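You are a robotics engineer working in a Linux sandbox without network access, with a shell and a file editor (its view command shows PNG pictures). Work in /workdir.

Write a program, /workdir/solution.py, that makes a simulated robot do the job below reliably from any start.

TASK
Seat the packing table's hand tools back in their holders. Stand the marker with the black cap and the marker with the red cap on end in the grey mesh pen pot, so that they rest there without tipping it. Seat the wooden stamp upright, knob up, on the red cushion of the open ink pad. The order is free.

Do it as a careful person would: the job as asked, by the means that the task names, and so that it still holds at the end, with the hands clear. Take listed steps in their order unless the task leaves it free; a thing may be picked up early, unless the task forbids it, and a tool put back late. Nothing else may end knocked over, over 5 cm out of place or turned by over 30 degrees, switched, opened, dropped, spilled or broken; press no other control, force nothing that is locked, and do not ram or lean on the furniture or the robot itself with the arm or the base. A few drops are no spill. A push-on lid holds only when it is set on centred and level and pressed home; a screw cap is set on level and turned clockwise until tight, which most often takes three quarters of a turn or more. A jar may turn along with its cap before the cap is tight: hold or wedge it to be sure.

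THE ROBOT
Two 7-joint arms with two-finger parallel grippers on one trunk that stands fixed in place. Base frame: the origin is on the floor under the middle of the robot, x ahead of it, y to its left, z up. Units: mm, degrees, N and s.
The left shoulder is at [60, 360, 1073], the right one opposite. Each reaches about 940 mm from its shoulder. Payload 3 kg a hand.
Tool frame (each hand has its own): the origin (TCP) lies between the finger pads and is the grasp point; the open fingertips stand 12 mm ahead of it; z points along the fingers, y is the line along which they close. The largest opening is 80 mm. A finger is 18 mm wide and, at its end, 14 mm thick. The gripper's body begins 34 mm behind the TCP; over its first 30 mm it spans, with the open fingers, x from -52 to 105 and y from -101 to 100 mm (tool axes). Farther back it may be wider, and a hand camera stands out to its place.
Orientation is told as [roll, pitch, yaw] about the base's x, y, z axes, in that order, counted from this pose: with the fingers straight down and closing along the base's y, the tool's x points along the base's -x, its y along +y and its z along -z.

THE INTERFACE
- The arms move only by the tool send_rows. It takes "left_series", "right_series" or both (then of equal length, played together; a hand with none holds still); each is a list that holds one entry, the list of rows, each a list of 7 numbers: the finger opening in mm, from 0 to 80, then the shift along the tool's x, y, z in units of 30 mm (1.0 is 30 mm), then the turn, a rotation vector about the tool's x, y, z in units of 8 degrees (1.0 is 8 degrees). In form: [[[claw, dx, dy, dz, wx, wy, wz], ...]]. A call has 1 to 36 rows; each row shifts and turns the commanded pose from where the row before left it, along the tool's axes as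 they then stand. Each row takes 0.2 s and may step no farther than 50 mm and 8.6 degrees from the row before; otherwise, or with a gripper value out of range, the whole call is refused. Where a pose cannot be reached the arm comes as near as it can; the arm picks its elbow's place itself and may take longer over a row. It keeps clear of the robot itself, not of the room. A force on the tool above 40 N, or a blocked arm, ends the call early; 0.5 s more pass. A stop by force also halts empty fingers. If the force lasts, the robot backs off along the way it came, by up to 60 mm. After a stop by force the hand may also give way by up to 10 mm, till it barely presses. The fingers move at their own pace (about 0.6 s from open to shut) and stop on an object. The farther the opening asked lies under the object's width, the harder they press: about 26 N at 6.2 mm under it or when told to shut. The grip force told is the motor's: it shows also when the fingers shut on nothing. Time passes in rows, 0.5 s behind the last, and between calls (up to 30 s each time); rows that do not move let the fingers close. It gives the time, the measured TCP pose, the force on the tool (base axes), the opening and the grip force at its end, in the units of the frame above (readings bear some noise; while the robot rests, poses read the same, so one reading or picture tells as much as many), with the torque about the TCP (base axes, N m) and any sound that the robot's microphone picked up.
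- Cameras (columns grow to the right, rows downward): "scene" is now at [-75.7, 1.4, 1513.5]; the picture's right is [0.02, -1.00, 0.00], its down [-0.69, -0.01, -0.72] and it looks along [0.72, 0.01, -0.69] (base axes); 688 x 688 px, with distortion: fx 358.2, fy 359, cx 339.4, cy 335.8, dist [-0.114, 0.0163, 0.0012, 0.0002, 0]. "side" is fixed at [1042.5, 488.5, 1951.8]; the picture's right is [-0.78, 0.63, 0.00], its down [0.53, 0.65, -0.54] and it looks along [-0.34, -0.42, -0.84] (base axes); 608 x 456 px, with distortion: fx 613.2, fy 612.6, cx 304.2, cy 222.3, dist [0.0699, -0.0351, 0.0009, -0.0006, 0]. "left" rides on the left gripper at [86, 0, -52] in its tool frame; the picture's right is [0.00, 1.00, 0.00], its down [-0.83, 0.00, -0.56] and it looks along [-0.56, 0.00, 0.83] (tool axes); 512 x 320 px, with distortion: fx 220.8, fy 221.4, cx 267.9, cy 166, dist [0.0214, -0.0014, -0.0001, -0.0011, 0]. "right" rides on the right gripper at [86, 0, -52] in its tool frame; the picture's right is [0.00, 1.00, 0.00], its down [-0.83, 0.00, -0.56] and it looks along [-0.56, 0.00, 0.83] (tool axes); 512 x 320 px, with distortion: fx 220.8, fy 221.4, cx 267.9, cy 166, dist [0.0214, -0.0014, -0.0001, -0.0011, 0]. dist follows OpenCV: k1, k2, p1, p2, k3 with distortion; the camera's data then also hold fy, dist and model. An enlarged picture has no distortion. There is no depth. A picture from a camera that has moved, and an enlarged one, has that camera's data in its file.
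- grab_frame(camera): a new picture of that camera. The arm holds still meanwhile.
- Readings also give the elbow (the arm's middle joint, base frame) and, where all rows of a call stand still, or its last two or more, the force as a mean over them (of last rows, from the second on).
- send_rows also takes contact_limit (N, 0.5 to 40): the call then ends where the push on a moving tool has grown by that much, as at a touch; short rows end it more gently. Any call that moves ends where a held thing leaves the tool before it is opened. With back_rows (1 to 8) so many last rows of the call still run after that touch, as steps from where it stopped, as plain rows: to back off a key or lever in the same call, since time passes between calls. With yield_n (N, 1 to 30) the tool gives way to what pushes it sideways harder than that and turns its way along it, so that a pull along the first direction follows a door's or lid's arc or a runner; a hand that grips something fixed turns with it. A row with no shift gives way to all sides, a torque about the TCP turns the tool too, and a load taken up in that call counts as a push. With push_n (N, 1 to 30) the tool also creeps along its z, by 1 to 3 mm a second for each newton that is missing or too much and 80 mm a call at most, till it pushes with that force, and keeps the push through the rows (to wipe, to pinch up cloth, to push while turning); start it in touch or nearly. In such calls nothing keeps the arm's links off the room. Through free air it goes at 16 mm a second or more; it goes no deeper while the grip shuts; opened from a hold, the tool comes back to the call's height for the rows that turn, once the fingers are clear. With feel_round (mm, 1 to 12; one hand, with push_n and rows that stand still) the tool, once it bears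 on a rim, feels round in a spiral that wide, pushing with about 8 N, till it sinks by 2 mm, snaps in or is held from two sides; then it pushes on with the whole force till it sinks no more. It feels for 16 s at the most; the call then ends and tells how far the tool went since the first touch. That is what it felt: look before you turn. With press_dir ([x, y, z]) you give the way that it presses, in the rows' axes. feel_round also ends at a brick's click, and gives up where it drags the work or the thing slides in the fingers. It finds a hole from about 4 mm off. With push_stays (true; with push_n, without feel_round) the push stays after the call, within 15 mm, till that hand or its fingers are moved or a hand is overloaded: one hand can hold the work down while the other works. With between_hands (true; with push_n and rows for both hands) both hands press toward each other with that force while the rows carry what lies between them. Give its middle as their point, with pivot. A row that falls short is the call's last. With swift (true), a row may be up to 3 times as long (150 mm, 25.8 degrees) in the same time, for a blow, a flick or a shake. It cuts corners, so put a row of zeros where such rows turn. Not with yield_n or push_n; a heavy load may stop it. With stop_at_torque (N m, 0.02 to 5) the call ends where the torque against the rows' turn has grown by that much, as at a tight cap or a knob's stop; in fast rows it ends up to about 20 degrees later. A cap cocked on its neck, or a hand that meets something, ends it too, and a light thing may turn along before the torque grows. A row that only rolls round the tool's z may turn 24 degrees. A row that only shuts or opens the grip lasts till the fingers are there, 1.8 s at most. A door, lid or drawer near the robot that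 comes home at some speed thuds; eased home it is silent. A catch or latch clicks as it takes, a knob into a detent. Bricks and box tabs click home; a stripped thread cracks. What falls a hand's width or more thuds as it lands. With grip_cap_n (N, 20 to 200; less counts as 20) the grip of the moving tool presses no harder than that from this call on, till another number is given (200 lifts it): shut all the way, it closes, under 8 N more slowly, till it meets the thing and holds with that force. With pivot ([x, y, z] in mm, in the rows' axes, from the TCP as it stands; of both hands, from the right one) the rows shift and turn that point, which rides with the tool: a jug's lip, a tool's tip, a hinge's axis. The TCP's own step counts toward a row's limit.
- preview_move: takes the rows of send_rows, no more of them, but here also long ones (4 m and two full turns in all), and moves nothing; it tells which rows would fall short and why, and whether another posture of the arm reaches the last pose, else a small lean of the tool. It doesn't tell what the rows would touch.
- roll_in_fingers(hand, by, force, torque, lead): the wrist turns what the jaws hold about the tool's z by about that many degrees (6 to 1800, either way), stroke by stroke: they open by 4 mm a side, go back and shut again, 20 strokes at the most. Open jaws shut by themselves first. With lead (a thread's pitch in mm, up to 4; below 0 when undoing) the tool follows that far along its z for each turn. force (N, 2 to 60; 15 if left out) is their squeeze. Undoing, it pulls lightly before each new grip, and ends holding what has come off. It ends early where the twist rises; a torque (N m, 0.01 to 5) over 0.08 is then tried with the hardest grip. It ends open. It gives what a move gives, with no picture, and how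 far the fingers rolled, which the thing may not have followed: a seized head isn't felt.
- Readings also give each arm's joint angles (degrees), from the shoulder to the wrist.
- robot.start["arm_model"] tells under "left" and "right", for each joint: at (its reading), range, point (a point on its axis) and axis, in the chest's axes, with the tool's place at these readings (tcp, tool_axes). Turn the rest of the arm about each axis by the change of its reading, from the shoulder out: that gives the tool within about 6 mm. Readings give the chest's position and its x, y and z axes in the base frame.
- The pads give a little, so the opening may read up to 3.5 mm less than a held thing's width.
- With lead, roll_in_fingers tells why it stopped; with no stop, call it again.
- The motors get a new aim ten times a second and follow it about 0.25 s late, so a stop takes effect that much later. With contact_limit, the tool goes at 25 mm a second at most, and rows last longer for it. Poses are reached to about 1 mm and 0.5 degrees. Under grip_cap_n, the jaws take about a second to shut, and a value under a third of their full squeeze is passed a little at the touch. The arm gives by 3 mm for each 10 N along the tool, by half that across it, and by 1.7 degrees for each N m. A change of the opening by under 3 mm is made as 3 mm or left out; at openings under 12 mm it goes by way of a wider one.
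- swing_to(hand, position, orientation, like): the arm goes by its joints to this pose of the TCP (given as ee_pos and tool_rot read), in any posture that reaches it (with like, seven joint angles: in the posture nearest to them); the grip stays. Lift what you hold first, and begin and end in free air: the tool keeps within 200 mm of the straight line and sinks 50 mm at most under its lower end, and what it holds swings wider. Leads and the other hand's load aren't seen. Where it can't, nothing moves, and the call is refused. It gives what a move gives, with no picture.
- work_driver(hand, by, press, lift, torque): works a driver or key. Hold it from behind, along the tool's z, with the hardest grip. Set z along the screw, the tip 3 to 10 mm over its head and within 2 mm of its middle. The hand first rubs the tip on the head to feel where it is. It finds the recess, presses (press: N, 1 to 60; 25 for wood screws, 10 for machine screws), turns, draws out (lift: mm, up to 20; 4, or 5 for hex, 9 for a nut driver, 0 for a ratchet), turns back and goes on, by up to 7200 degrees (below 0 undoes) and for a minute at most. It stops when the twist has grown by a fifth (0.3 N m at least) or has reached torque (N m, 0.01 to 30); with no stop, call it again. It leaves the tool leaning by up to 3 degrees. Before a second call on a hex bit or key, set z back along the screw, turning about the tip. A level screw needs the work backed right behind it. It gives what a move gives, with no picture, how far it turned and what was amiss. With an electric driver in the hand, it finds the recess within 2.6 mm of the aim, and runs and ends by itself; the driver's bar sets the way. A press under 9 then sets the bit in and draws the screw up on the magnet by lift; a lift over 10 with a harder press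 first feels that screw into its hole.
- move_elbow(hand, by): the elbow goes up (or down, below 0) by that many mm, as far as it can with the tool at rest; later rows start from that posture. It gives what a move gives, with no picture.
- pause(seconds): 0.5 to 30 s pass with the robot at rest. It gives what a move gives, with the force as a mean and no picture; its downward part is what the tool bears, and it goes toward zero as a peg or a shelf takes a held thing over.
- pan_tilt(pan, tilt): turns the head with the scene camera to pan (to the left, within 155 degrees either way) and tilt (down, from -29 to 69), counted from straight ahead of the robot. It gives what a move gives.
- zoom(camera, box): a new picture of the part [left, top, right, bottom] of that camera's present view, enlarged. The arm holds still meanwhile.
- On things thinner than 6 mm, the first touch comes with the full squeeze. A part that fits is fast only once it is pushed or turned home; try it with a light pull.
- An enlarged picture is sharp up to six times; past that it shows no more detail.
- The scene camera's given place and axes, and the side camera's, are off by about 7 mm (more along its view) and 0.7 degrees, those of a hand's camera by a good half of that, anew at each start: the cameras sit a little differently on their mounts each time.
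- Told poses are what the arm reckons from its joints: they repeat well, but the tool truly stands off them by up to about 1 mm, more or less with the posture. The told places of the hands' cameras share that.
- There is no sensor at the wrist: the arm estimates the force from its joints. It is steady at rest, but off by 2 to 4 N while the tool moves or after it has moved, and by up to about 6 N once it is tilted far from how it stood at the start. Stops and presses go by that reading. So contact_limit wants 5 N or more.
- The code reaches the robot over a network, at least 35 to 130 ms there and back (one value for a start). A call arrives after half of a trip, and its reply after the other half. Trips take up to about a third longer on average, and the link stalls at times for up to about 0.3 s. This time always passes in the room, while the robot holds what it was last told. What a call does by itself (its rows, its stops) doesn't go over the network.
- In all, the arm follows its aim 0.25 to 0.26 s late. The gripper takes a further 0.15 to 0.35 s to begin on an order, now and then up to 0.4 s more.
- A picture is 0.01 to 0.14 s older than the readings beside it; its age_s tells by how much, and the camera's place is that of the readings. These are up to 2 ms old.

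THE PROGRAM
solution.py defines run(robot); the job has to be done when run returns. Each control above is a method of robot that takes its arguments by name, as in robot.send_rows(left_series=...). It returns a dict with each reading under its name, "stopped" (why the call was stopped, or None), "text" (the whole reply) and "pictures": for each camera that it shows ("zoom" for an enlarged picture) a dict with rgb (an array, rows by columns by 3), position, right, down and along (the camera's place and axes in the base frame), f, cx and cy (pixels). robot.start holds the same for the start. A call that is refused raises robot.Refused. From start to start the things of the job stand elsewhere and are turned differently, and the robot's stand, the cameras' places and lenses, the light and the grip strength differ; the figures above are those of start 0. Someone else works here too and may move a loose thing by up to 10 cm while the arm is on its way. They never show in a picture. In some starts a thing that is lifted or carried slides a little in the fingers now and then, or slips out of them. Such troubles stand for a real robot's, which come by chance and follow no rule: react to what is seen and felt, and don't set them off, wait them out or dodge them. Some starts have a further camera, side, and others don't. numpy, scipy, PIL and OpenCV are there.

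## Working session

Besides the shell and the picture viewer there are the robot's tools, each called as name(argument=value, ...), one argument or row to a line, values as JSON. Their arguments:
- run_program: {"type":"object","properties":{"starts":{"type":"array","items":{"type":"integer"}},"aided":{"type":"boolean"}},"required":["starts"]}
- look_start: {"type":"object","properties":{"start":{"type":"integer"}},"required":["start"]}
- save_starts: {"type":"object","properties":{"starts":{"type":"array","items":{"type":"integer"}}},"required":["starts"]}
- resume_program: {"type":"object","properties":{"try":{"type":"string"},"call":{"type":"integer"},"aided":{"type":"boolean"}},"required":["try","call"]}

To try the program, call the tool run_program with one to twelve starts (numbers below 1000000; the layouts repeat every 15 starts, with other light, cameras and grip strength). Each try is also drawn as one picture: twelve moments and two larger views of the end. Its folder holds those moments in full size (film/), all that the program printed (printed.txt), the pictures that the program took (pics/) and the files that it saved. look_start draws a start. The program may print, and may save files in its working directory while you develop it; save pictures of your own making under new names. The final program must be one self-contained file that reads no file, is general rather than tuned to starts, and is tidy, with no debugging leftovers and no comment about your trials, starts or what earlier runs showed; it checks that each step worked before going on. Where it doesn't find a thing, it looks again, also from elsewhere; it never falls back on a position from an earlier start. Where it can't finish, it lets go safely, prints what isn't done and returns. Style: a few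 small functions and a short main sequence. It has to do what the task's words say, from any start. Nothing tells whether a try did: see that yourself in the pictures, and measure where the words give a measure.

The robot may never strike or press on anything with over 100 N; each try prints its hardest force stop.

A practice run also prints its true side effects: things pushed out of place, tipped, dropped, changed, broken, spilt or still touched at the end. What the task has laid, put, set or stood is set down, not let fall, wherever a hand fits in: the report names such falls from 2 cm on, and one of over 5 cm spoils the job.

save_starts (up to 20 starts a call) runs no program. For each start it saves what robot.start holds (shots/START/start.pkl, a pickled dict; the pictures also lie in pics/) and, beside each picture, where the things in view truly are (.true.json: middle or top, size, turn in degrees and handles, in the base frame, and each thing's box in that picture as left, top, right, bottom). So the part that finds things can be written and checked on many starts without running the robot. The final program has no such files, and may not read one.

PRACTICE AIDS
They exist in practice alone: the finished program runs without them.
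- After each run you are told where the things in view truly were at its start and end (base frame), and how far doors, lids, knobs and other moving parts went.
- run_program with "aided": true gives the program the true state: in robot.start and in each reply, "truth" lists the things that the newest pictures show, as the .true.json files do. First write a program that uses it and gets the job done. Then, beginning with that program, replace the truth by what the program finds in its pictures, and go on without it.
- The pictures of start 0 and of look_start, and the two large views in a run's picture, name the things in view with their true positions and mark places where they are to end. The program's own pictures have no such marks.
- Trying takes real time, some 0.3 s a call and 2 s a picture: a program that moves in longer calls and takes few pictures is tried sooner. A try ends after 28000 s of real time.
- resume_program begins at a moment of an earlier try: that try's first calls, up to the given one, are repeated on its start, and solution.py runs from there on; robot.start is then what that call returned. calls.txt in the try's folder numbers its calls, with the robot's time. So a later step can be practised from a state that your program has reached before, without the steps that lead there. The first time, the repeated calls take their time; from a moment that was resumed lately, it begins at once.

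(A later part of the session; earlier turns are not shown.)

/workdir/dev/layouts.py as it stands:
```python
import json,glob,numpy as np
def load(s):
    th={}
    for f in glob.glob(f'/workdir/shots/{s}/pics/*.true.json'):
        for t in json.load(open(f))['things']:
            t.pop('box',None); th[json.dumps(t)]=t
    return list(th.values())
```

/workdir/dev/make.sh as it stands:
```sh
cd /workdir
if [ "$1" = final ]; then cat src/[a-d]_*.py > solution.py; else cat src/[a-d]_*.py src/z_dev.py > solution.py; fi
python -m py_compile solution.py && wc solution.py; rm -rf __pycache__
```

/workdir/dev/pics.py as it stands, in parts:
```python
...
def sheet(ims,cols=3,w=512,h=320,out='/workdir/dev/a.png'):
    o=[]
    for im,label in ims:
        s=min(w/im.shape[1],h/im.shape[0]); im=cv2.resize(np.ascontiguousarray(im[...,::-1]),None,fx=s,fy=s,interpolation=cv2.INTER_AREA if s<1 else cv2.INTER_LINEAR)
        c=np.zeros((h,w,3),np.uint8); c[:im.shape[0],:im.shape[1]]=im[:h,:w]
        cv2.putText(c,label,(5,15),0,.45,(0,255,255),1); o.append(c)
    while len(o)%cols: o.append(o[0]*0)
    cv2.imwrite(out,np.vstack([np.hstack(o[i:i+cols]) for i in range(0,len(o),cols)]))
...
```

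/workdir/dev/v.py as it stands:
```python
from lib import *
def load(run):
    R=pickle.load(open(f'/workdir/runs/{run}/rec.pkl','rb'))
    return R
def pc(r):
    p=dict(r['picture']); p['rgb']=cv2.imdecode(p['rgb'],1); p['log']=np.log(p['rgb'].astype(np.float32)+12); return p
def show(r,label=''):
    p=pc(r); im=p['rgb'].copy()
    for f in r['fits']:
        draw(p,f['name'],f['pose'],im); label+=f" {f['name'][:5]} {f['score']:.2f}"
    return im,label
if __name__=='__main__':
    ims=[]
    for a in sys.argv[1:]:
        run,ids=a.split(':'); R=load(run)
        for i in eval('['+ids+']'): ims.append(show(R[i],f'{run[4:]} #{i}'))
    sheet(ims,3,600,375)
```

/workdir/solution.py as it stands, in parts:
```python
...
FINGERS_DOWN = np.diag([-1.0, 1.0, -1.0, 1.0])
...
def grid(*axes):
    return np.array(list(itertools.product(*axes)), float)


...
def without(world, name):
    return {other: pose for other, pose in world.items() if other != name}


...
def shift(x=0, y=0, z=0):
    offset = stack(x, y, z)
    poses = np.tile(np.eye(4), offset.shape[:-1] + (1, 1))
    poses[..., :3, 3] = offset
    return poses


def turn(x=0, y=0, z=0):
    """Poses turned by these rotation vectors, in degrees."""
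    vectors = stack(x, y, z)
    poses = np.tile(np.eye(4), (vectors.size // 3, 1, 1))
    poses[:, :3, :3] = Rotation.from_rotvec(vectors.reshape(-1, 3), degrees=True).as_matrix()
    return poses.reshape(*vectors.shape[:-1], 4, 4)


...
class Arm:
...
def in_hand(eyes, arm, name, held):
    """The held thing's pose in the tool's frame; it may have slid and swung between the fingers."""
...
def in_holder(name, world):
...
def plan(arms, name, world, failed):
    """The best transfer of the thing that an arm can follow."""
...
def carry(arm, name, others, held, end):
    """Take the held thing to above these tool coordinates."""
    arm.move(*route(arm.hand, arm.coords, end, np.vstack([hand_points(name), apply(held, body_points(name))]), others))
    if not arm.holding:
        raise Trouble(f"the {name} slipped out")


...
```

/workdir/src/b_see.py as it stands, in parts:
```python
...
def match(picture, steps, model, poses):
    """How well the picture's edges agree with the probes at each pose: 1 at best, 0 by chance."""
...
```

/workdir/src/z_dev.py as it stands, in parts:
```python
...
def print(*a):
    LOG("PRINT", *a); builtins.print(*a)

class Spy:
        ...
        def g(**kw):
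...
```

```bash
cd /workdir/dev && cat > slips.py <<'E'
import re,glob,sys,numpy as np
np.set_printoptions(suppress=True,linewidth=200,precision=0)
for f in sorted(glob.glob('/workdir/runs/'+sys.argv[1]+'/log.txt')):
    L=open(f).read().split('\n'); out=[]; name=None
    for i,l in enumerate(L):
        m=re.match(r'PRINT STEP (.*?) (left|right) (final|relay)',l)
        if m: name=m.group(1); kind=m.group(3); g=None; continue
        m=re.match(r'\s+send_rows (\w+) (\d+) (\d*) t ([\d.]+) (\[.*?\]) (\[.*?\]) w ([\d.]+) \[.*?\] (.*)',l)
        if not m or not name: continue
        n,t,p,w=int(m.group(2)),float(m.group(4)),np.array(eval(m.group(5))),float(m.group(7))
        if g is None and n==1 and w<32: g=(t,p,w,eval(m.group(6))); 
        elif g and g!='x' and w<5:
            row=re.search(r'row (\d+)',m.group(8))
            after=next(eval(s[7:s.index(' real')].replace('np.float64','')) for s in L[i:] if s.startswith('SURVEY'))
            a=after.get(name)
            out.append(f"  SLIP {name:12s} {kind} w {g[2]} pitch {g[3][1]:.0f} dt {t-g[0]:.1f} row {row and row.group(1)}/{n} from {g[1]} at {p} -> {a}"); g='x'
        elif g and g!='x' and w>36: out.append(f"  ok   {name:12s} {kind} w {g[2]} pitch {g[3][1]:.0f} dt {t-g[0]:.1f}"); g='x'
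    if any('SLIP' in o for o in out) : print(f.split('/')[3]); print('\n'.join(out))
    else: print(f.split('/')[3],'no slips in',len(out))
E
python slips.py '01[1-3]*' | cut -c1-170
```

```text
011_start10 no slips in 4
011_start11 no slips in 5
011_start12 no slips in 5
011_start13 no slips in 3
011_start2
  ok   stamp        final w 28.3 pitch -45 dt 12.2
  SLIP black marker final w 16.0 pitch 40 dt 4.0 row 17/30 from [620. 115. 776.] at [678.  78. 949.] -> ([687.0, 108.0, 769.0], 90)
  ok   black marker relay w 15.6 pitch 0 dt 8.1
  ok   black marker final w 16.0 pitch 45 dt 17.1
  SLIP red marker   final w 19.6 pitch 45 dt 5.1 row 23/36 from [ 665. -235.  775.] at [726. -60. 872.] -> ([768.0, -104.0, 769.0], 90)
  SLIP red marker   relay w 16.9 pitch -0 dt 1.3 row 5/14 from [770. -53. 773.] at [720. -74. 800.] -> ([750.0, -109.0, 769.0], 90)
  ok   red marker   relay w 19.2 pitch 0 dt 7.2
  ok   red marker   final w 19.6 pitch 45 dt 20.0
011_start7 no slips in 3
011_start8 no slips in 5
011_start9 no slips in 4
012_start14 no slips in 5
012_start15 no slips in 3
012_start16 no slips in 4
012_start18 no slips in 3
012_start19 no slips in 3
012_start20
  SLIP black marker final w 19.5 pitch 45 dt 1.4 row 4/26 from [677. 156. 776.] at [677. 110. 824.] -> ([720.0, 127.0, 769.0], 90)
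  SLIP black marker final w 17.2 pitch 45 dt 2.1 row 8/27 from [668. 135. 776.] at [673.  34. 842.] -> ([710.0, 70.0, 769.0], 90)
  SLIP stamp        final w 28.1 pitch -30 dt 2.6 row 11/31 from [ 596. -445.  825.] at [ 631. -251.  942.] -> ([554.0, -483.0, 775.0], 89)
  SLIP stamp        final w 28.5 pitch 47 dt 5.2 row 24/32 from [ 533. -464.  775.] at [687.  35. 868.] -> ([712.0, -20.0, 798.0], 0)
  ok   stamp        final w 28.5 pitch -15 dt 11.0
  ok   red marker   relay w 15.6 pitch 0 dt 9.1
  ok   red marker   final w 19.1 pitch 45 dt 17.8
  ok   black marker final w 17.2 pitch 45 dt 25.0
012_start21 no slips in 4
013_start22
  ok   stamp        final w 28.4 pitch -30 dt 20.4
  ok   stamp        final w 28.1 pitch -0 dt 10.6
  SLIP red marker   final w 16.0 pitch 45 dt 4.4 row 20/35 from [ 605. -207.  776.] at [ 674. -168.  913.] -> ([709.0, -162.0, 769.0], 90)
  SLIP red marker   relay w 15.5 pitch 0 dt 3.4 row 15/22 from [ 685. -208.  773.] at [ 646. -212.  893.] -> ([666.0, -204.0, 769.0], 90)
  SLIP red marker   final w 16.0 pitch 45 dt 7.5 row 34/35 from [ 614. -218.  776.] at [ 792. -138.  988.] -> ([787.0, -134.0, 824.0], 27)
  ok   black marker final w 19.5 pitch 45 dt 21.2
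013_start23
  SLIP stamp        relay w 28.4 pitch -30 dt 2.8 row 11/23 from [ 808. -444.  825.] at [ 677. -208.  863.] -> ([950.0, 361.0, 782.0], 72)
  ok   red marker   final w 16.1 pitch 45 dt 19.2
  ok   black marker relay w 18.9 pitch -0 dt 10.1
  SLIP black marker final w 19.6 pitch 45 dt 7.1 row 34/36 from [ 685. -217.  776.] at [ 738.  -56. 1014.] -> ([740.0, -232.0, 769.0], 90)
  SLIP black marker final w 18.5 pitch 40 dt 4.9 row 21/32 from [ 730. -284.  776.] at [ 672. -118.  895.] -> ([669.0, -121.0, 769.0], 90)
  ok   black marker relay w 16.7 pitch -0 dt 11.7
  ok   black marker relay w 15.6 pitch 0 dt 6.3
  ok   black marker relay w 15.6 pitch 0 dt 6.2
  ok   black marker relay w 15.6 pitch 0 dt 6.2
  ok   black marker relay w 15.8 pitch 0 dt 6.0
  ok   black marker relay w 15.6 pitch -0 dt 6.1
  ok   black marker relay w 15.6 pitch 0 dt 6.0
  ok   black marker relay w 15.6 pitch 0 dt 6.6
  ok   black marker relay w 15.4 pitch 0 dt 6.5
  ok   black marker relay w 15.6 pitch 0 dt 6.3
  ok   black marker relay w 15.6 pitch -0 dt 6.3
013_start24 no slips in 4
013_start25 no slips in 4
013_start26
  SLIP stamp        final w 28.1 pitch -30 dt 4.5 row 19/30 from [ 759. -424.  824.] at [777.   7. 901.] -> ([777.0, -157.0, 775.0], 89)
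  ok   black marker relay w 19.0 pitch 0 dt 7.7
  ok   black marker final w 19.4 pitch 45 dt 18.3
  ok   red marker   relay w 15.8 pitch -0 dt 10.6
  SLIP red marker   final w 16.0 pitch 45 dt 2.1 row 9/36 from [ 608. -240.  775.] at [ 664. -208.  863.] -> ([690.0, -229.0, 769.0], 90)
  ok   red marker   final w 15.8 pitch 45 dt 22.8
013_start27
  SLIP black marker final w 16.1 pitch 45 dt 4.8 row 22/29 from [615. 121. 776.] at [750.  46. 982.] -> ([687.0, 63.0, 769.0], 90)
  ok   stamp        relay w 28.3 pitch 0 dt 10.0
  ok   stamp        final w 28.3 pitch -30 dt 12.5
  SLIP black marker final w 16.1 pitch 45 dt 1.7 row 6/31 from [640.  39. 776.] at [647.  35. 825.] -> ([688.0, 59.0, 769.0], 90)
  SLIP red marker   final w 19.5 pitch 45 dt 3.7 row 17/34 from [ 610. -216.  776.] at [ 738. -109.  887.] -> ([765.0, -140.0, 769.0], 90)
  ok   red marker   relay w 18.2 pitch -0 dt 7.2
  SLIP red marker   final w 18.5 pitch 45 dt 1.3 row 4/33 from [ 680. -158.  775.] at [ 688. -146.  809.] -> ([730.0, -153.0, 769.0], 90)
  ok   red marker   relay w 17.9 pitch 20 dt 6.3
  ok   red marker   relay w 17.9 pitch 20 dt 6.2
  ok   red marker   relay w 18.2 pitch 20 dt 5.7
  ok   red marker   relay w 16.9 pitch 20 dt 4.5
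  ok   red marker   relay w 16.9 pitch 20 dt 6.1
  ok   red marker   relay w 16.9 pitch 20 dt 6.0
  ok   red marker   relay w 16.9 pitch 20 dt 4.4
  ok   red marker   relay w 16.9 pitch 20 dt 6.0
013_start28
  SLIP stamp        final w 28.4 pitch -45 dt 3.9 row 18/27 from [ 792. -439.  824.] at [773. -45. 942.] -> ([890.0, -27.0, 782.0], 72)
  SLIP black marker final w 19.2 pitch 45 dt 3.9 row 16/30 from [649.  -8. 776.] at [691.  -2. 927.] -> ([723.0, 5.0, 769.0], 90)
  SLIP black marker final w 17.2 pitch 45 dt 2.8 row 12/34 from [705. -44. 776.] at [647. -33. 903.] -> ([705.0, 0.0, 769.0], 90)
  SLIP black marker final w 18.4 pitch 44 dt 3.4 row 14/32 from [669. -38. 776.] at [650. -40. 853.] -> ([684.0, -33.0, 769.0], 90)
  ok   red marker   final w 16.0 pitch 45 dt 19.5
  SLIP black marker final w 16.8 pitch 40 dt 5.6 row 25/34 from [662. -81. 776.] at [708. -59. 930.] -> ([719.0, -35.0, 769.0], 90)
  SLIP black marker final w 16.0 pitch 45 dt 1.3 row 4/36 from [713.  12. 777.] at [713.  12. 867.] -> ([740.0, -25.0, 769.0], 90)
  ok   black marker final w 16.0 pitch 45 dt 20.5
013_start29 no slips in 5
013_start30 no slips in 3
013_start31
  ok   black marker final w 19.7 pitch 45 dt 20.5
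  ok   stamp        final w 28.7 pitch -45 dt 14.4
  SLIP red marker   final w 19.7 pitch 45 dt 5.4 row 24/36 from [ 673. -129.  776.] at [710. -38. 921.] -> ([752.0, -50.0, 769.0], 90)
  ok   red marker   relay w 18.6 pitch 0 dt 8.1
  ok   red marker   final w 18.3 pitch 45 dt 22.7
013_start32 no slips in 4
013_start33
  SLIP black marker final w 16.0 pitch 45 dt 9.2 row 6/6 from [607.  66. 777.] at [684. -25. 990.] -> ([654.0, -13.0, 826.0], 24)
  SLIP stamp        final w 28.3 pitch -45 dt 1.7 row 5/29 from [ 799. -442.  825.] at [ 797. -352.  877.] -> ([805.0, -396.0, 798.0], 0)
  SLIP stamp        final w 28.3 pitch -30 dt 1.7 row 6/27 from [ 806. -399.  825.] at [ 785. -301.  848.] -> ([795.0, -344.0, 798.0], 0)
  ok   stamp        final w 28.7 pitch -45 dt 14.1
  SLIP red marker   final w 19.4 pitch 45 dt 10.9 row 12/20 from [ 607. -341.  776.] at [680. -86. 985.] -> None
```

```bash
cd /workdir/dev && cat > last.py <<'E'
from v import *
ims=[]
for run in sys.argv[1:]:
    R=load(run)
    r=[r for r in R if r['camera']=='scene' and 550<r['picture']['f']<750][-1]
    ims.append((pc(r)['rgb'][120:520],run))
sheet(ims,2,800,470)
E
python last.py 013_start23 013_start26 013_start28 013_start33; for s in 23 26 28 33; do grep SURVEY ../runs/013_start$s/log.txt | tail -1 | cut -c1-330; done
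```

```text
SURVEY {'carton': ([867.0, -330.0, 760.0], 0), 'pad': ([736.0, 255.0, 760.0], 0), 'pot': ([776.0, -30.0, 809.0], 0), 'stamp': ([950.0, 362.0, 782.0], 72), 'red marker': ([792.0, -31.0, 832.0], 0), 'black marker': ([727.0, -239.0, 769.0], 90)} real 1257
SURVEY {'carton': ([866.0, -334.0, 760.0], 0), 'pad': ([666.0, 276.0, 760.0], 0), 'pot': ([684.0, -77.0, 809.0], 0), 'stamp': ([777.0, -157.0, 775.0], 89), 'red marker': ([667.0, -78.0, 831.0], 0), 'black marker': ([700.0, -80.0, 831.0], 0)} real 702
SURVEY {'carton': ([868.0, -376.0, 760.0], 0), 'pad': ([763.0, 196.0, 760.0], 0), 'pot': ([807.0, -27.0, 809.0], 0), 'stamp': ([933.0, 288.0, 782.0], 72), 'red marker': ([802.0, -30.0, 826.0], 24), 'black marker': ([795.0, -15.0, 832.0], 0)} real 894
SURVEY {'carton': ([865.0, -330.0, 760.0], 0), 'pad': ([669.0, 224.0, 760.0], 0), 'pot': ([666.0, -18.0, 809.0], 0), 'stamp': ([663.0, 222.0, 812.0], 0), 'black marker': ([647.0, -12.0, 826.0], 23)} real 746
```

View /workdir/dev/a.png

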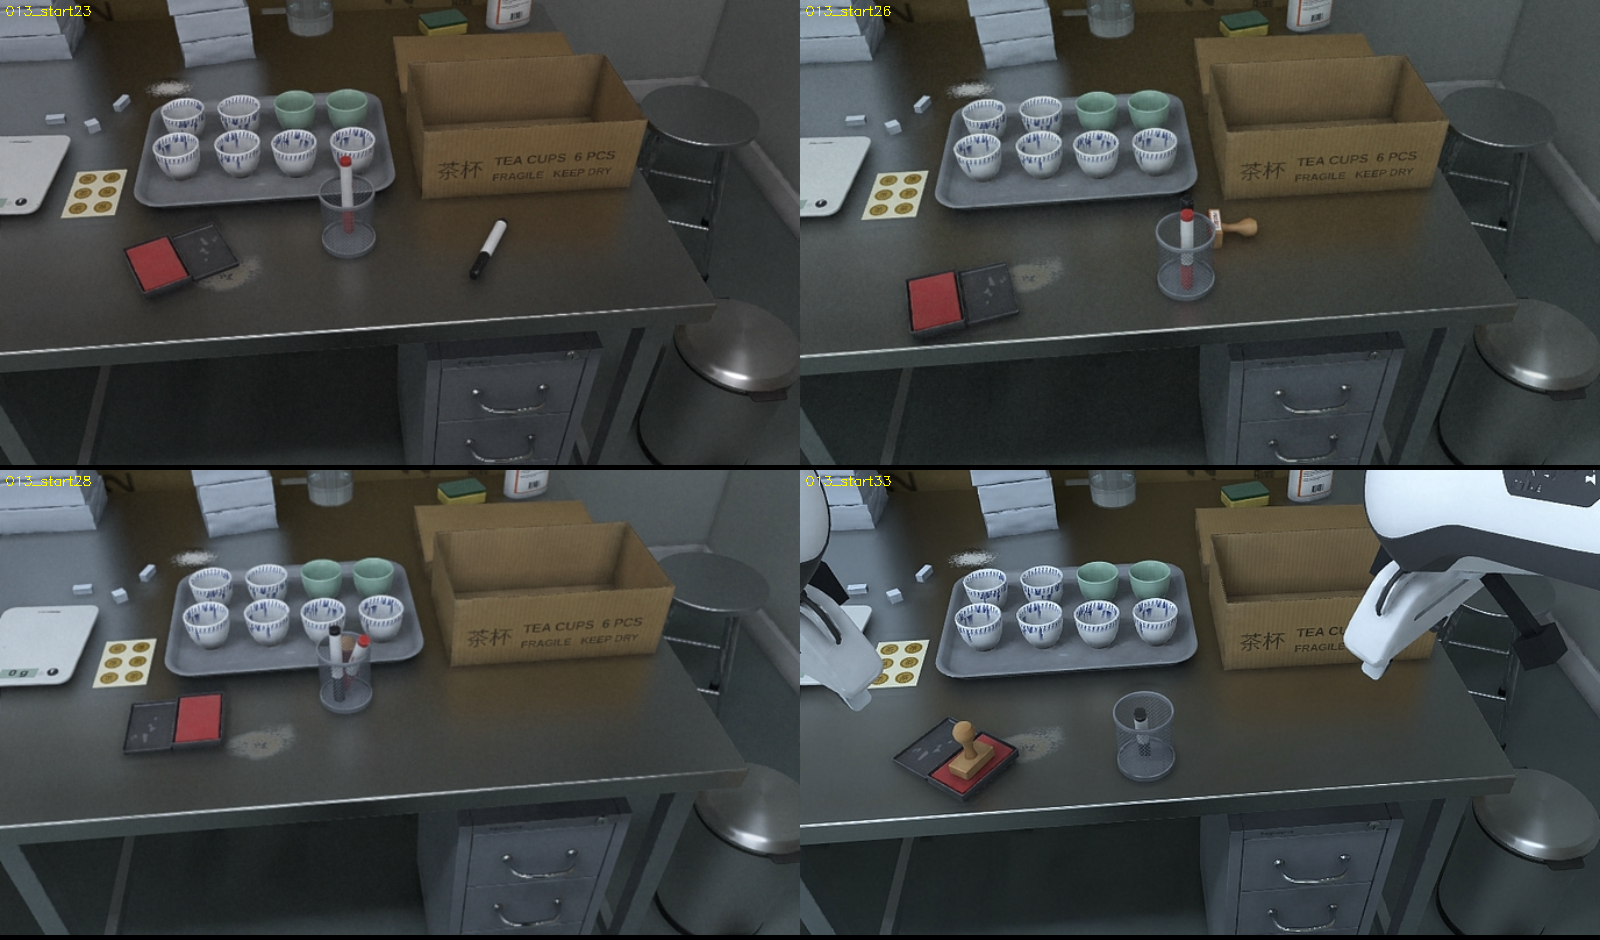

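```bash
cd /workdir && cat > dev/exp_neck.py <<'E'

# ---- experiment: neck grip, stamp only, carried there, back and there again
_grips = grips
def grips(name):
    if name != "stamp": return _grips(name)
    side, lean = grid(range(0, 360, 15), (15, 30, 45, 50, 90)).T
    return shift(z=40) @ turn(z=side) @ turn(y=-lean) @ FINGERS_DOWN @ shift(z=-3), 0 * lean
Arm.holding = property(lambda self: self.claw == 0 and self.state[self.hand + "_gripper_width"] > 6)
_next = next_step
def next_step(arms, world, failed):
    if "stamp" not in world or in_holder("stamp", world) or len(failed["stamp"]) > 2: return None
    step = plan(arms, "stamp", world, [])
    return step and ("stamp", *step)
_put = put
def put(eyes, arm, name, world, held, place, final):
    others, start = without(world, name), arm.coords
    try:
        for end in (place, start):
            carry(arm, name, others, held, end)
            h = in_hand(eyes, arm, name, held); print("HELD", (np.linalg.inv(held) @ h)[:3, 3].round(1), (100 * (np.linalg.inv(held) @ h)[:3, 2]).round(), arm.state[arm.hand + "_gripper_width"])
    except Trouble as t:
        print("TEST", t); raise
    _put(eyes, arm, name, world, held, place, final)
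E
sh dev/make.sh && cat dev/exp_neck.py >> solution.py
```

```text
  908  5769 45134 solution.py
```

run_program(
  starts=[20,23,26,28,33],
  aided=true,
)

```text
start 20: the program ran to its end; ended at 115 s after 75 calls; force stops 0; side effects: none; picture: runs/014_start20/film.png
truly, at the start (base frame, mm): marker pen middle [726.0, 147.0, 769.0], turned 171.0 degrees; pen pot top [665.0, -289.0, 764.0], turned 96.0 degrees; marker pen middle [691.0, -389.0, 769.0], turned 176.0 degrees; inspection stamp middle [595.0, -446.0, 798.0], turned 17.0 degrees; ink pad top [619.0, 246.0, 774.0], turned -25.0 degrees; pen pot middle [665.0, -289.0, 809.0], turned 96.0 degrees; ink pad middle [634.0, 279.0, 768.0], turned -25.0 degrees
truly, at the end (base frame, mm): marker pen middle [726.0, 147.0, 769.0], turned 171.0 degrees; pen pot top [665.0, -289.0, 764.0], turned 96.0 degrees; marker pen middle [691.0, -389.0, 769.0], turned 176.0 degrees; inspection stamp middle [614.0, 244.0, 812.0], turned -23.0 degrees; ink pad top [620.0, 246.0, 774.0], turned -25.0 degrees; pen pot middle [665.0, -289.0, 809.0], turned 96.0 degrees
truly, parts that move: top drawer slides from 0 (shut) to 315 (open) mm: 0 at the start, 0 to 0 on the way, 0 at the end; check scale tare button slides from 0 (shut) to 2 (open) mm: -0 at the start, -0 to -0 on the way, -0 at the end
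STEP stamp right final [ 595. -449.  803.   26.  -15.   61.] [616. 245. 817.  11. -28.  21.]
HELD [-3. -4. -2.] [ 5. 11. 99.] 15.2
HELD [-1. -2. -2.] [  1.   7. 100.] 15.2
Not done: the red marker is not seen in the pot; the black marker is not seen in the pot

start 23: the program ran to its end; ended at 201 s after 127 calls; force stops 0; side effects: none; picture: runs/014_start23/film.png
truly, at the start (base frame, mm): marker pen middle [614.0, 71.0, 769.0], turned 98.0 degrees; pen pot top [773.0, -31.0, 764.0], turned 140.0 degrees; marker pen middle [641.0, -168.0, 769.0], turned -21.0 degrees; inspection stamp middle [808.0, -443.0, 798.0], turned 101.0 degrees; ink pad top [736.0, 255.0, 774.0], turned -155.0 degrees; ink pad middle [751.0, 222.0, 768.0], turned -155.0 degrees; pen pot middle [773.0, -31.0, 809.0], turned 140.0 degrees
truly, at the end (base frame, mm): marker pen middle [614.0, 71.0, 769.0], turned 98.0 degrees; pen pot top [773.0, -31.0, 764.0], turned 140.0 degrees; marker pen middle [641.0, -168.0, 769.0], turned -21.0 degrees; inspection stamp middle [736.0, 257.0, 812.0], turned 24.0 degrees; ink pad top [736.0, 255.0, 774.0], turned -155.0 degrees
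truly, parts that move: top drawer slides from 0 (shut) to 315 (open) mm: 0 at the start, 0 to 0 on the way, 0 at the end; second drawer slides from 0 (shut) to 315 (open) mm: 0 at the start, 0 to 0 on the way, 0 at the end; check scale tare button slides from 0 (shut) to 2 (open) mm: -0 at the start, -0 to -0 on the way, -0 at the end
STEP stamp right relay [ 803. -440.  803.   -2.  -30.   -4.] [654. -80. 803.  -8. -29. -15.]
TEST the right arm did not get there: stopped in row 7 (right hand): the held thing left the tool; the commanded pose is now the measured one
Looking again: the right arm did not get there: stopped in row 7 (right hand): the held thing left the tool; the commanded pose is now the measured one
STEP stamp right relay [ 748. -358.  803.    0.  -15.    1.] [655. -80. 803.   8. -13.  30.]
HELD [1. 4. 0.] [ -2.   1. 100.] 15.0
HELD [2. 2. 2.] [  1.   4. 100.] 15.0
STEP stamp left final [656. -81. 801.   7. -13.  28.] [737. 255. 817. -14.  -6. -66.]
HELD [-1. -1. -0.] [  2.  -4. 100.] 15.0
HELD [-1.  1. -1.] [  2.  -1. 100.] 15.0
Not done: the red marker is not seen in the pot; the black marker is not seen in the pot

start 26: the program ran to its end; ended at 157 s after 106 calls; force stops 0; side effects: none; picture: runs/014_start26/film.png
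truly, at the start (base frame, mm): marker pen middle [662.0, 37.0, 769.0], turned 158.0 degrees; pen pot top [682.0, -75.0, 764.0], turned 147.0 degrees; marker pen middle [713.0, -307.0, 769.0], turned -75.0 degrees; inspection stamp middle [760.0, -424.0, 798.0], turned 133.0 degrees; ink pad top [665.0, 278.0, 774.0], turned -166.0 degrees; ink pad middle [674.0, 243.0, 768.0], turned -166.0 degrees; pen pot middle [682.0, -75.0, 809.0], turned 147.0 degrees; gold label sticker middle [895.0, 365.0, 760.0], turned -90.0 degrees; blue and white tea cup middle [968.0, 243.0, 794.0], turned 25.0 degrees; gold label sticker middle [895.0, 405.0, 760.0], turned -90.0 degrees; blue and white tea cup middle [966.0, 143.0, 794.0], turned 51.0 degrees; gold label sticker middle [935.0, 365.0, 760.0], turned -90.0 degrees; sticker backing card middle [935.0, 385.0, 760.0], turned -90.0 degrees; gold label sticker middle [935.0, 405.0, 760.0], turned -90.0 degrees; blue and white tea cup middle [958.0, 48.0, 794.0], turned -51.0 degrees; check scale tare button middle [896.0, 490.0, 779.0], slid to -0.0 (shut 0.0, open 2.0)
truly, at the end (base frame, mm): marker pen middle [662.0, 37.0, 769.0], turned 158.0 degrees; pen pot top [682.0, -75.0, 764.0], turned 147.0 degrees; marker pen middle [713.0, -307.0, 769.0], turned -75.0 degrees; inspection stamp middle [666.0, 278.0, 812.0], turned -165.0 degrees; ink pad top [665.0, 278.0, 774.0], turned -166.0 degrees
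truly, parts that move: check scale tare button slides from 0 (shut) to 2 (open) mm: -0 at the start, -0 to -0 on the way, -0 at the end; top drawer slides from 0 (shut) to 315 (open) mm: 0 at the start, 0 to 0 on the way, 0 at the end
STEP stamp right relay [ 757. -424.  803.   -8.  -13.  -31.] [693. 119. 803.  11. -11.  45.]
HELD [ 3.  2. -3.] [  2.  -3. 100.] 14.8
HELD [ 1. -0. -0.] [  4.   2. 100.] 14.8
STEP stamp left final [691. 117. 803. -15.  -4. -76.] [665. 278. 817. -15.   0. -91.]
HELD [ 1.  1. -0.] [ -1.  -2. 100.] 14.8
HELD [ 1. -1.  0.] [ -1.   1. 100.] 14.8
Not done: the red marker is not seen in the pot; the black marker is not seen in the pot

start 28: the program ran to its end; ended at 182 s after 120 calls; force stops 0; side effects: none; picture: runs/014_start28/film.png
truly, at the start (base frame, mm): marker pen middle [679.0, 34.0, 769.0], turned -125.0 degrees; pen pot top [796.0, -5.0, 764.0], turned -20.0 degrees; marker pen middle [690.0, -265.0, 769.0], turned -1.0 degrees; inspection stamp middle [793.0, -438.0, 798.0], turned -18.0 degrees; ink pad top [767.0, 196.0, 774.0], turned 2.0 degrees; ink pad middle [766.0, 232.0, 768.0], turned 2.0 degrees; pen pot middle [796.0, -5.0, 809.0], turned -20.0 degrees
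truly, at the end (base frame, mm): marker pen middle [679.0, 34.0, 769.0], turned -125.0 degrees; pen pot top [796.0, -5.0, 764.0], turned -20.0 degrees; marker pen middle [690.0, -265.0, 769.0], turned -1.0 degrees; inspection stamp middle [761.0, 196.0, 812.0], turned 1.0 degrees; ink pad top [767.0, 196.0, 774.0], turned 2.0 degrees
truly, parts that move: check scale tare button slides from 0 (shut) to 2 (open) mm: -0 at the start, -0 to -0 on the way, -0 at the end; top drawer slides from 0 (shut) to 315 (open) mm: 0 at the start, 0 to 0 on the way, 0 at the end; second drawer slides from 0 (shut) to 315 (open) mm: 0 at the start, 0 to 0 on the way, 0 at the end
STEP stamp right relay [ 793. -434.  803.    4.  -30.    8.] [ 694. -121.  803.   15.  -26.   30.]
HELD [1. 0. 2.] [ -2.  -0. 100.] 15.6
TEST the right arm did not get there: stopped in row 15 (right hand): the held thing left the tool; the commanded pose is now the measured one
Looking again: the right arm did not get there: stopped in row 15 (right hand): the held thing left the tool; the commanded pose is now the measured one
STEP stamp right relay [ 777. -416.  803.   -2.  -15.   -7.] [ 694. -120.  803.    4.  -14.   15.]
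TEST the right arm did not get there: stopped in row 14 (right hand): the held thing left the tool; the commanded pose is now the measured one
Looking again: the right arm did not get there: stopped in row 14 (right hand): the held thing left the tool; the commanded pose is now the measured one
STEP stamp left final [ 689. -144.  803.   -0.  -30.   -0.] [762. 196. 817.   1. -30.   2.]
HELD [-5. -1. -0.] [  4.   5. 100.] 15.6
HELD [-4.  0. -0.] [  0.   1. 100.] 15.2
Not done: the red marker is not seen in the pot; the black marker is not seen in the pot

start 33: the program ran to its end; ended at 122 s after 75 calls; force stops 0; side effects: none; picture: runs/014_start33/film.png
truly, at the start (base frame, mm): marker pen middle [654.0, 78.0, 769.0], turned 18.0 degrees; pen pot top [667.0, -18.0, 764.0], turned 82.0 degrees; marker pen middle [615.0, -293.0, 769.0], turned -98.0 degrees; inspection stamp middle [802.0, -442.0, 798.0], turned 165.0 degrees; ink pad top [675.0, 225.0, 774.0], turned -38.0 degrees; pen pot middle [667.0, -18.0, 809.0], turned 82.0 degrees; ink pad middle [697.0, 254.0, 768.0], turned -38.0 degrees
truly, at the end (base frame, mm): marker pen middle [654.0, 78.0, 769.0], turned 18.0 degrees; pen pot top [667.0, -18.0, 764.0], turned 82.0 degrees; marker pen middle [615.0, -293.0, 769.0], turned -98.0 degrees; inspection stamp middle [673.0, 224.0, 812.0], turned 142.0 degrees; ink pad top [674.0, 225.0, 774.0], turned -38.0 degrees
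truly, parts that move: top drawer slides from 0 (shut) to 315 (open) mm: 0 at the start, 0 to 0 on the way, 0 at the end; check scale tare button slides from 0 (shut) to 2 (open) mm: -0 at the start, -0 to -0 on the way, -0 at the end
STEP stamp right final [ 796. -441.  803.   15.  -26.   30.] [669. 223. 817.   4. -30.   7.]
HELD [-3. -4.  5.] [  3.   2. 100.] 14.1
HELD [-2. -4.  6.] [ -0.   7. 100.] 14.1
Not done: the red marker is not seen in the pot; the black marker is not seen in the pot
```

```bash
cd /workdir/dev && cat > swing.py <<'E'
from v import *
import glob
for f in sorted(glob.glob('/workdir/runs/'+sys.argv[1]+'/rec.pkl')):
    run=f.split('/')[3]; out=[]
    for r in load(run):
        for t in r['fits']:
            if t['about'] is not None and t['name']!='fingers':
                a=np.degrees(np.arccos(min(1,t['pose'][:3,2]@t['guess'][:3,2])))
                out.append(f"{t['name'][:3]} {a:.0f}deg dz{t['pose'][2,3]-t['guess'][2,3]:.0f} ({t['score']:.2f})")
    print(run,'; '.join(out))
E
python swing.py '01[1-3]*'; grep "stamp" ../runs/013_start23/log.txt | grep fit | awk '{print $3,$4,$6}' | sed -n 8,40p | tr '\n' ';'; echo;  grep "stamp" ../runs/013_start28/log.txt | grep fit | cut -c1-80| tail -12
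```

```text
011_start10 bla 1deg dz0 (0.61); sta 3deg dz0 (0.59); red 0deg dz-0 (0.68)
011_start11 sta 3deg dz-2 (0.51); sta 3deg dz0 (0.55); sta 0deg dz-1 (0.52); bla 2deg dz0 (0.68); red 1deg dz-0 (0.72)
011_start12 bla 1deg dz-2 (0.69); sta 0deg dz-3 (0.53); sta 1deg dz-1 (0.60); red 1deg dz1 (0.65)
011_start13 sta 0deg dz-1 (0.53); bla 1deg dz-2 (0.72); red 1deg dz-1 (0.67)
011_start2 sta 1deg dz-1 (0.59); bla 4deg dz0 (0.63); red 1deg dz0 (0.67)
011_start7 sta 3deg dz-2 (0.50); red 1deg dz-2 (0.68); bla 2deg dz1 (0.59)
011_start8 sta 2deg dz-1 (0.57); sta 2deg dz-1 (0.60); red 2deg dz-1 (0.65); bla 1deg dz-0 (0.70)
011_start9 sta 1deg dz-1 (0.55); bla 1deg dz-1 (0.62); red 1deg dz2 (0.76)
012_start14 sta 2deg dz-2 (0.61); sta 1deg dz-1 (0.54); bla 1deg dz0 (0.70); red 0deg dz1 (0.71)
012_start15 sta 2deg dz-2 (0.51); bla 2deg dz0 (0.65); red 2deg dz1 (0.66)
012_start16 bla 1deg dz-2 (0.72); sta 4deg dz-2 (0.47); sta 2deg dz1 (0.45); sta 1deg dz-1 (0.48); red 2deg dz-1 (0.65)
012_start18 bla 2deg dz-2 (0.64); sta 2deg dz-2 (0.44); red 1deg dz0 (0.74)
012_start19 sta 1deg dz-1 (0.59); red 2deg dz-1 (0.65); bla 1deg dz-2 (0.75)
012_start20 sta 3deg dz2 (0.53); red 0deg dz-0 (0.62); bla 1deg dz-0 (0.69)
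012_start21 sta 5deg dz-0 (0.59); red 1deg dz1 (0.61); bla 1deg dz1 (0.73)
013_start22 sta 3deg dz-6 (0.63); sta 0deg dz-0 (0.69); sta 2deg dz0 (0.52); bla 1deg dz-2 (0.76)
013_start23 red 1deg dz1 (0.63)
013_start24 sta 1deg dz-2 (0.48); bla 1deg dz-1 (0.62); red 1deg dz0 (0.69)
013_start25 bla 1deg dz2 (0.66); sta 2deg dz-1 (0.49); red 1deg dz1 (0.70)
013_start26 bla 3deg dz1 (0.53); red 9deg dz0 (0.67)
013_start27 sta 0deg dz-2 (0.55); sta 1deg dz-0 (0.59)
013_start28 red 2deg dz-3 (0.67); bla 7deg dz1 (0.63)
013_start29 sta 0deg dz-1 (0.61); sta 0deg dz-1 (0.50); red 1deg dz1 (0.62); bla 1deg dz-0 (0.72)
013_start30 sta 2deg dz-2 (0.50); bla 2deg dz-0 (0.66); red 2deg dz1 (0.69)
013_start31 bla 1deg dz-0 (0.63); sta 7deg dz-0 (0.45); red 1deg dz-1 (0.71)
013_start32 sta 1deg dz-0 (0.58); bla 1deg dz-1 (0.71); red 1deg dz-0 (0.68)
013_start33 bla 8deg dz-3 (0.63); sta 2deg dz-2 (0.47)
scene f=634 0.34;scene f=3182 0.24;left f=1412 0.23;left f=286 0.40;left f=821 0.32;right f=722 0.17;right f=236 0.35;right f=1142 0.27;scene f=3266 0.23;scene f=634 0.36;scene f=3110 0.22;left f=899 0.32;left f=286 0.40;left f=811 0.31;right f=1414 0.31;right f=237 0.34;right f=1131 0.23;scene f=3266 0.22;scene f=634 0.35;scene f=3110 0.21;left f=899 0.32;left f=286 0.40;left f=821 0.32;right f=1417 0.28;right f=236 0.35;right f=1151 0.27;scene f=3262 0.22;scene f=634 0.35;scene f=3114 0.20;left f=898 0.32;left f=286 0.40;left f=820 0.32;right f=1412 0.31;
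    fit #153 right f=1011 stamp 0.33 [908. -14. 782.] slant 72 err 
    fit #152 right f=236 stamp 0.33 [864. 281. 782.] slant 72 err 
    fit #154 right f=1280 stamp 0.34 [932. 288. 782.] slant 72 err 
    fit #169 scene f=3171 stamp 0.17 [935. 306. 782.] slant 72 err 
    fit #165 scene f=619 stamp 0.26 [909. -61. 775.] slant 89 err 
    fit #170 scene f=3175 stamp 0.21 [906. -39. 782.] slant 72 err 
    fit #173 left f=899 stamp 0.19 [938. 324. 782.] slant 72 err 
    fit #172 left f=285 stamp 0.32 [907. -53. 775.] slant 89 err 
    fit #174 left f=1102 stamp 0.32 [906. -54. 775.] slant 89 err 
    fit #177 right f=1332 stamp 0.33 [934. 289. 782.] slant 72 err 
    fit #176 right f=236 stamp 0.35 [863. 281. 782.] slant 72 err 
    fit #178 right f=1277 stamp 0.35 [933. 288. 782.] slant 72 err 
```

```bash
cd /workdir/dev && cat pl.py; echo ------; cat cover.py
```

```text
import os; os.environ['OMP_NUM_THREADS']='1'; os.environ['OPENBLAS_NUM_THREADS']='1'
import sys,time
from layouts import load
for f in 'a_head b_see c_plan d_steps'.split(): exec(compile(open(f'/workdir/src/{f}.py').read(),f,'exec'))
np.set_printoptions(suppress=True,linewidth=200,precision=0)
CART={(674,253): (865, -330), (694,279): (915, -280), (688,280): (865, -280), (675,225): (865, -330), (707,267): (815, -330), (619,246): (815, -330), (654,219): (865, -380), (661,279): (865, -330),
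                (736,255): (865, -330), (687,236): (865, -330), (703,225): (865, -330), (665,278): (865, -330), (728,282): (865, -280), (767,196): (865, -380), (747,260): (915, -330)}
def layout(s):
    w={}; ms=list(MARKERS)
    for t in load(s):
        n=t['name']
        if n=='marker pen': w[ms.pop()]=shift(*t['centre'])@turn(z=t['yaw'])@turn(y=90)
        elif n=='inspection stamp': w['stamp']=shift(*t['centre'][:2],TABLE)@turn(z=t['yaw'])
        elif n=='pen pot' and 'top' in t: w['pot']=shift(*t['top'][:2],TABLE)
        elif n=='ink pad' and 'top' in t:
            w['pad']=shift(*t['top'][:2],TABLE)@turn(z=t['yaw']); w['carton']=shift(*CART[tuple(int(v) for v in t['top'][:2])],TABLE)
    return w
class FakeArm:
    def __init__(s,h): s.hand=h
    def reaches(s,way): return True
def solve(w,verbose=True):
    arms={h:FakeArm(h) for h in SIDE}; out=[]; n=0
    for _ in range(9):
        t=time.time(); st=next_step(arms,w,{k:[] for k in HOLDER})
        if not st: break
        name,arm,grip,place,final=st; n+=1
        pick=to_pose(grip); held=np.linalg.inv(pick)@w[name]
        if name in MARKERS: held=swing(held[:3,2],held[:3,2]*[1,0,1])@held
        grip=np.linalg.inv(held); o=without(w,name); P=to_pose(place)
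        way=route(arm.hand,to_coords(arm.hand,pick),place,np.vstack([hand_points(name),apply(np.linalg.inv(grip),body_points(name))]),o)
        room=25/crowding(np.array([pick,P]),hand_points(name),o)
        out.append(f"   {name:12s} {arm.hand:5s} {'final' if final else 'relay'} {to_coords(arm.hand,pick)} -> {place} strain {strain(arm.hand,pick):.1f} {strain(arm.hand,P):.1f} way {strain(arm.hand,to_pose(way)).max():.1f} room {room} edge {(way[1:-1,0]-w['carton'][0,3]+285).min():.0f} z {way[:,2].mean()-TABLE:.0f}/{way[:,2].max()-TABLE:.0f} t={time.time()-t:.1f}")
        w[name]=P@np.linalg.inv(grip)
    return all(in_holder(k,w) for k in HOLDER),n,out
def one(s):
    ok,n,out=solve(layout(s)); return f'layout {s} {ok} {n}\n'+'\n'.join(out)
if __name__=='__main__':
    from multiprocessing import Pool
    with Pool(2) as P:
        for t in P.imap(one,eval(sys.argv[1])): print(t,flush=True)
------
from pl import *
import pl
def trial(k):
    rnd=np.random.default_rng(k); w=layout(k%15)
    w['stamp']=w['pad']@shift(z=CUSHION_TOP)
    w['red marker']=shift(*w['pot'][:3,3])@shift(16,0,POT_FLOOR+MARKER_HALF)
    o=without(w,'black marker')
    while True:
        # dropped near the pot
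        x,y=w['pot'][:2,3]+rnd.normal(0,100,2)
        P=shift(x,y,TABLE)@turn(z=rnd.uniform(0,360))@RESTS['black marker']
        pts=apply(P,grid([0],[0],np.linspace(-60,60,9)))
        if x<w['carton'][0,3]-275 or x>w['carton'][0,3]-10: continue
        g=[(b.min()) for i,(n,b,a) in enumerate(gaps(pts,o))]
        names=[n for n,b,a in gaps(pts,o)]
        g=[v for j,(v,n) in enumerate(zip(g,names)) if not (n=='carton' and j==len(g)-2)]
        if min(g)>3: break
    w['black marker']=P
    return k,w
def cover(k):
    k,w=trial(k); n='black marker'; o=without(w,n); holds=grips(n)[0]; res=[]
    def ok(H): return np.isfinite(effort(SIDE,n,w[n]@H,o)).any()
    def skew(H,a):
        T=w[n]@H; return np.linalg.inv(w[n])@shift(*T[:,:3,3].T)@turn(z=a)@shift(*-T[:,:3,3].T)@T
    res.append(ok(holds))
    res.append(res[-1] or ok(skew(holds,25)) or ok(skew(holds,-25)))
    res.append(res[-1] or ok(skew(holds,45)) or ok(skew(holds,-45)))
    flip,spot,lean=grid((0,180),(-56,-49,-25,0,25,49,56),(45,55,70,90)).T
    ft=12*np.sin(np.radians(lean))+9*np.cos(np.radians(lean))
    H=turn(flip)@shift(MARKER_RADIUS-ft-1,0,spot)@turn(y=-lean)@FINGERS_DOWN
    res.append(res[0] or ok(H))
    res.append(res[-1] or ok(skew(H,25)) or ok(skew(H,-25)))
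    res.append(res[-1] or ok(skew(H,45)) or ok(skew(H,-45)))
    return res+[*(w[n][:2,3]),w['carton'][0,3],distance(w[n],w['pot']),heading(w[n][:3,2])]
if __name__=='__main__':
    R=np.array([cover(k) for k in range(600)],float)
    np.set_printoptions(precision=2); print(R[:,:6].mean(0))
    np.set_printoptions(precision=0); print(R[R[:,5]==0][:,6:])
```

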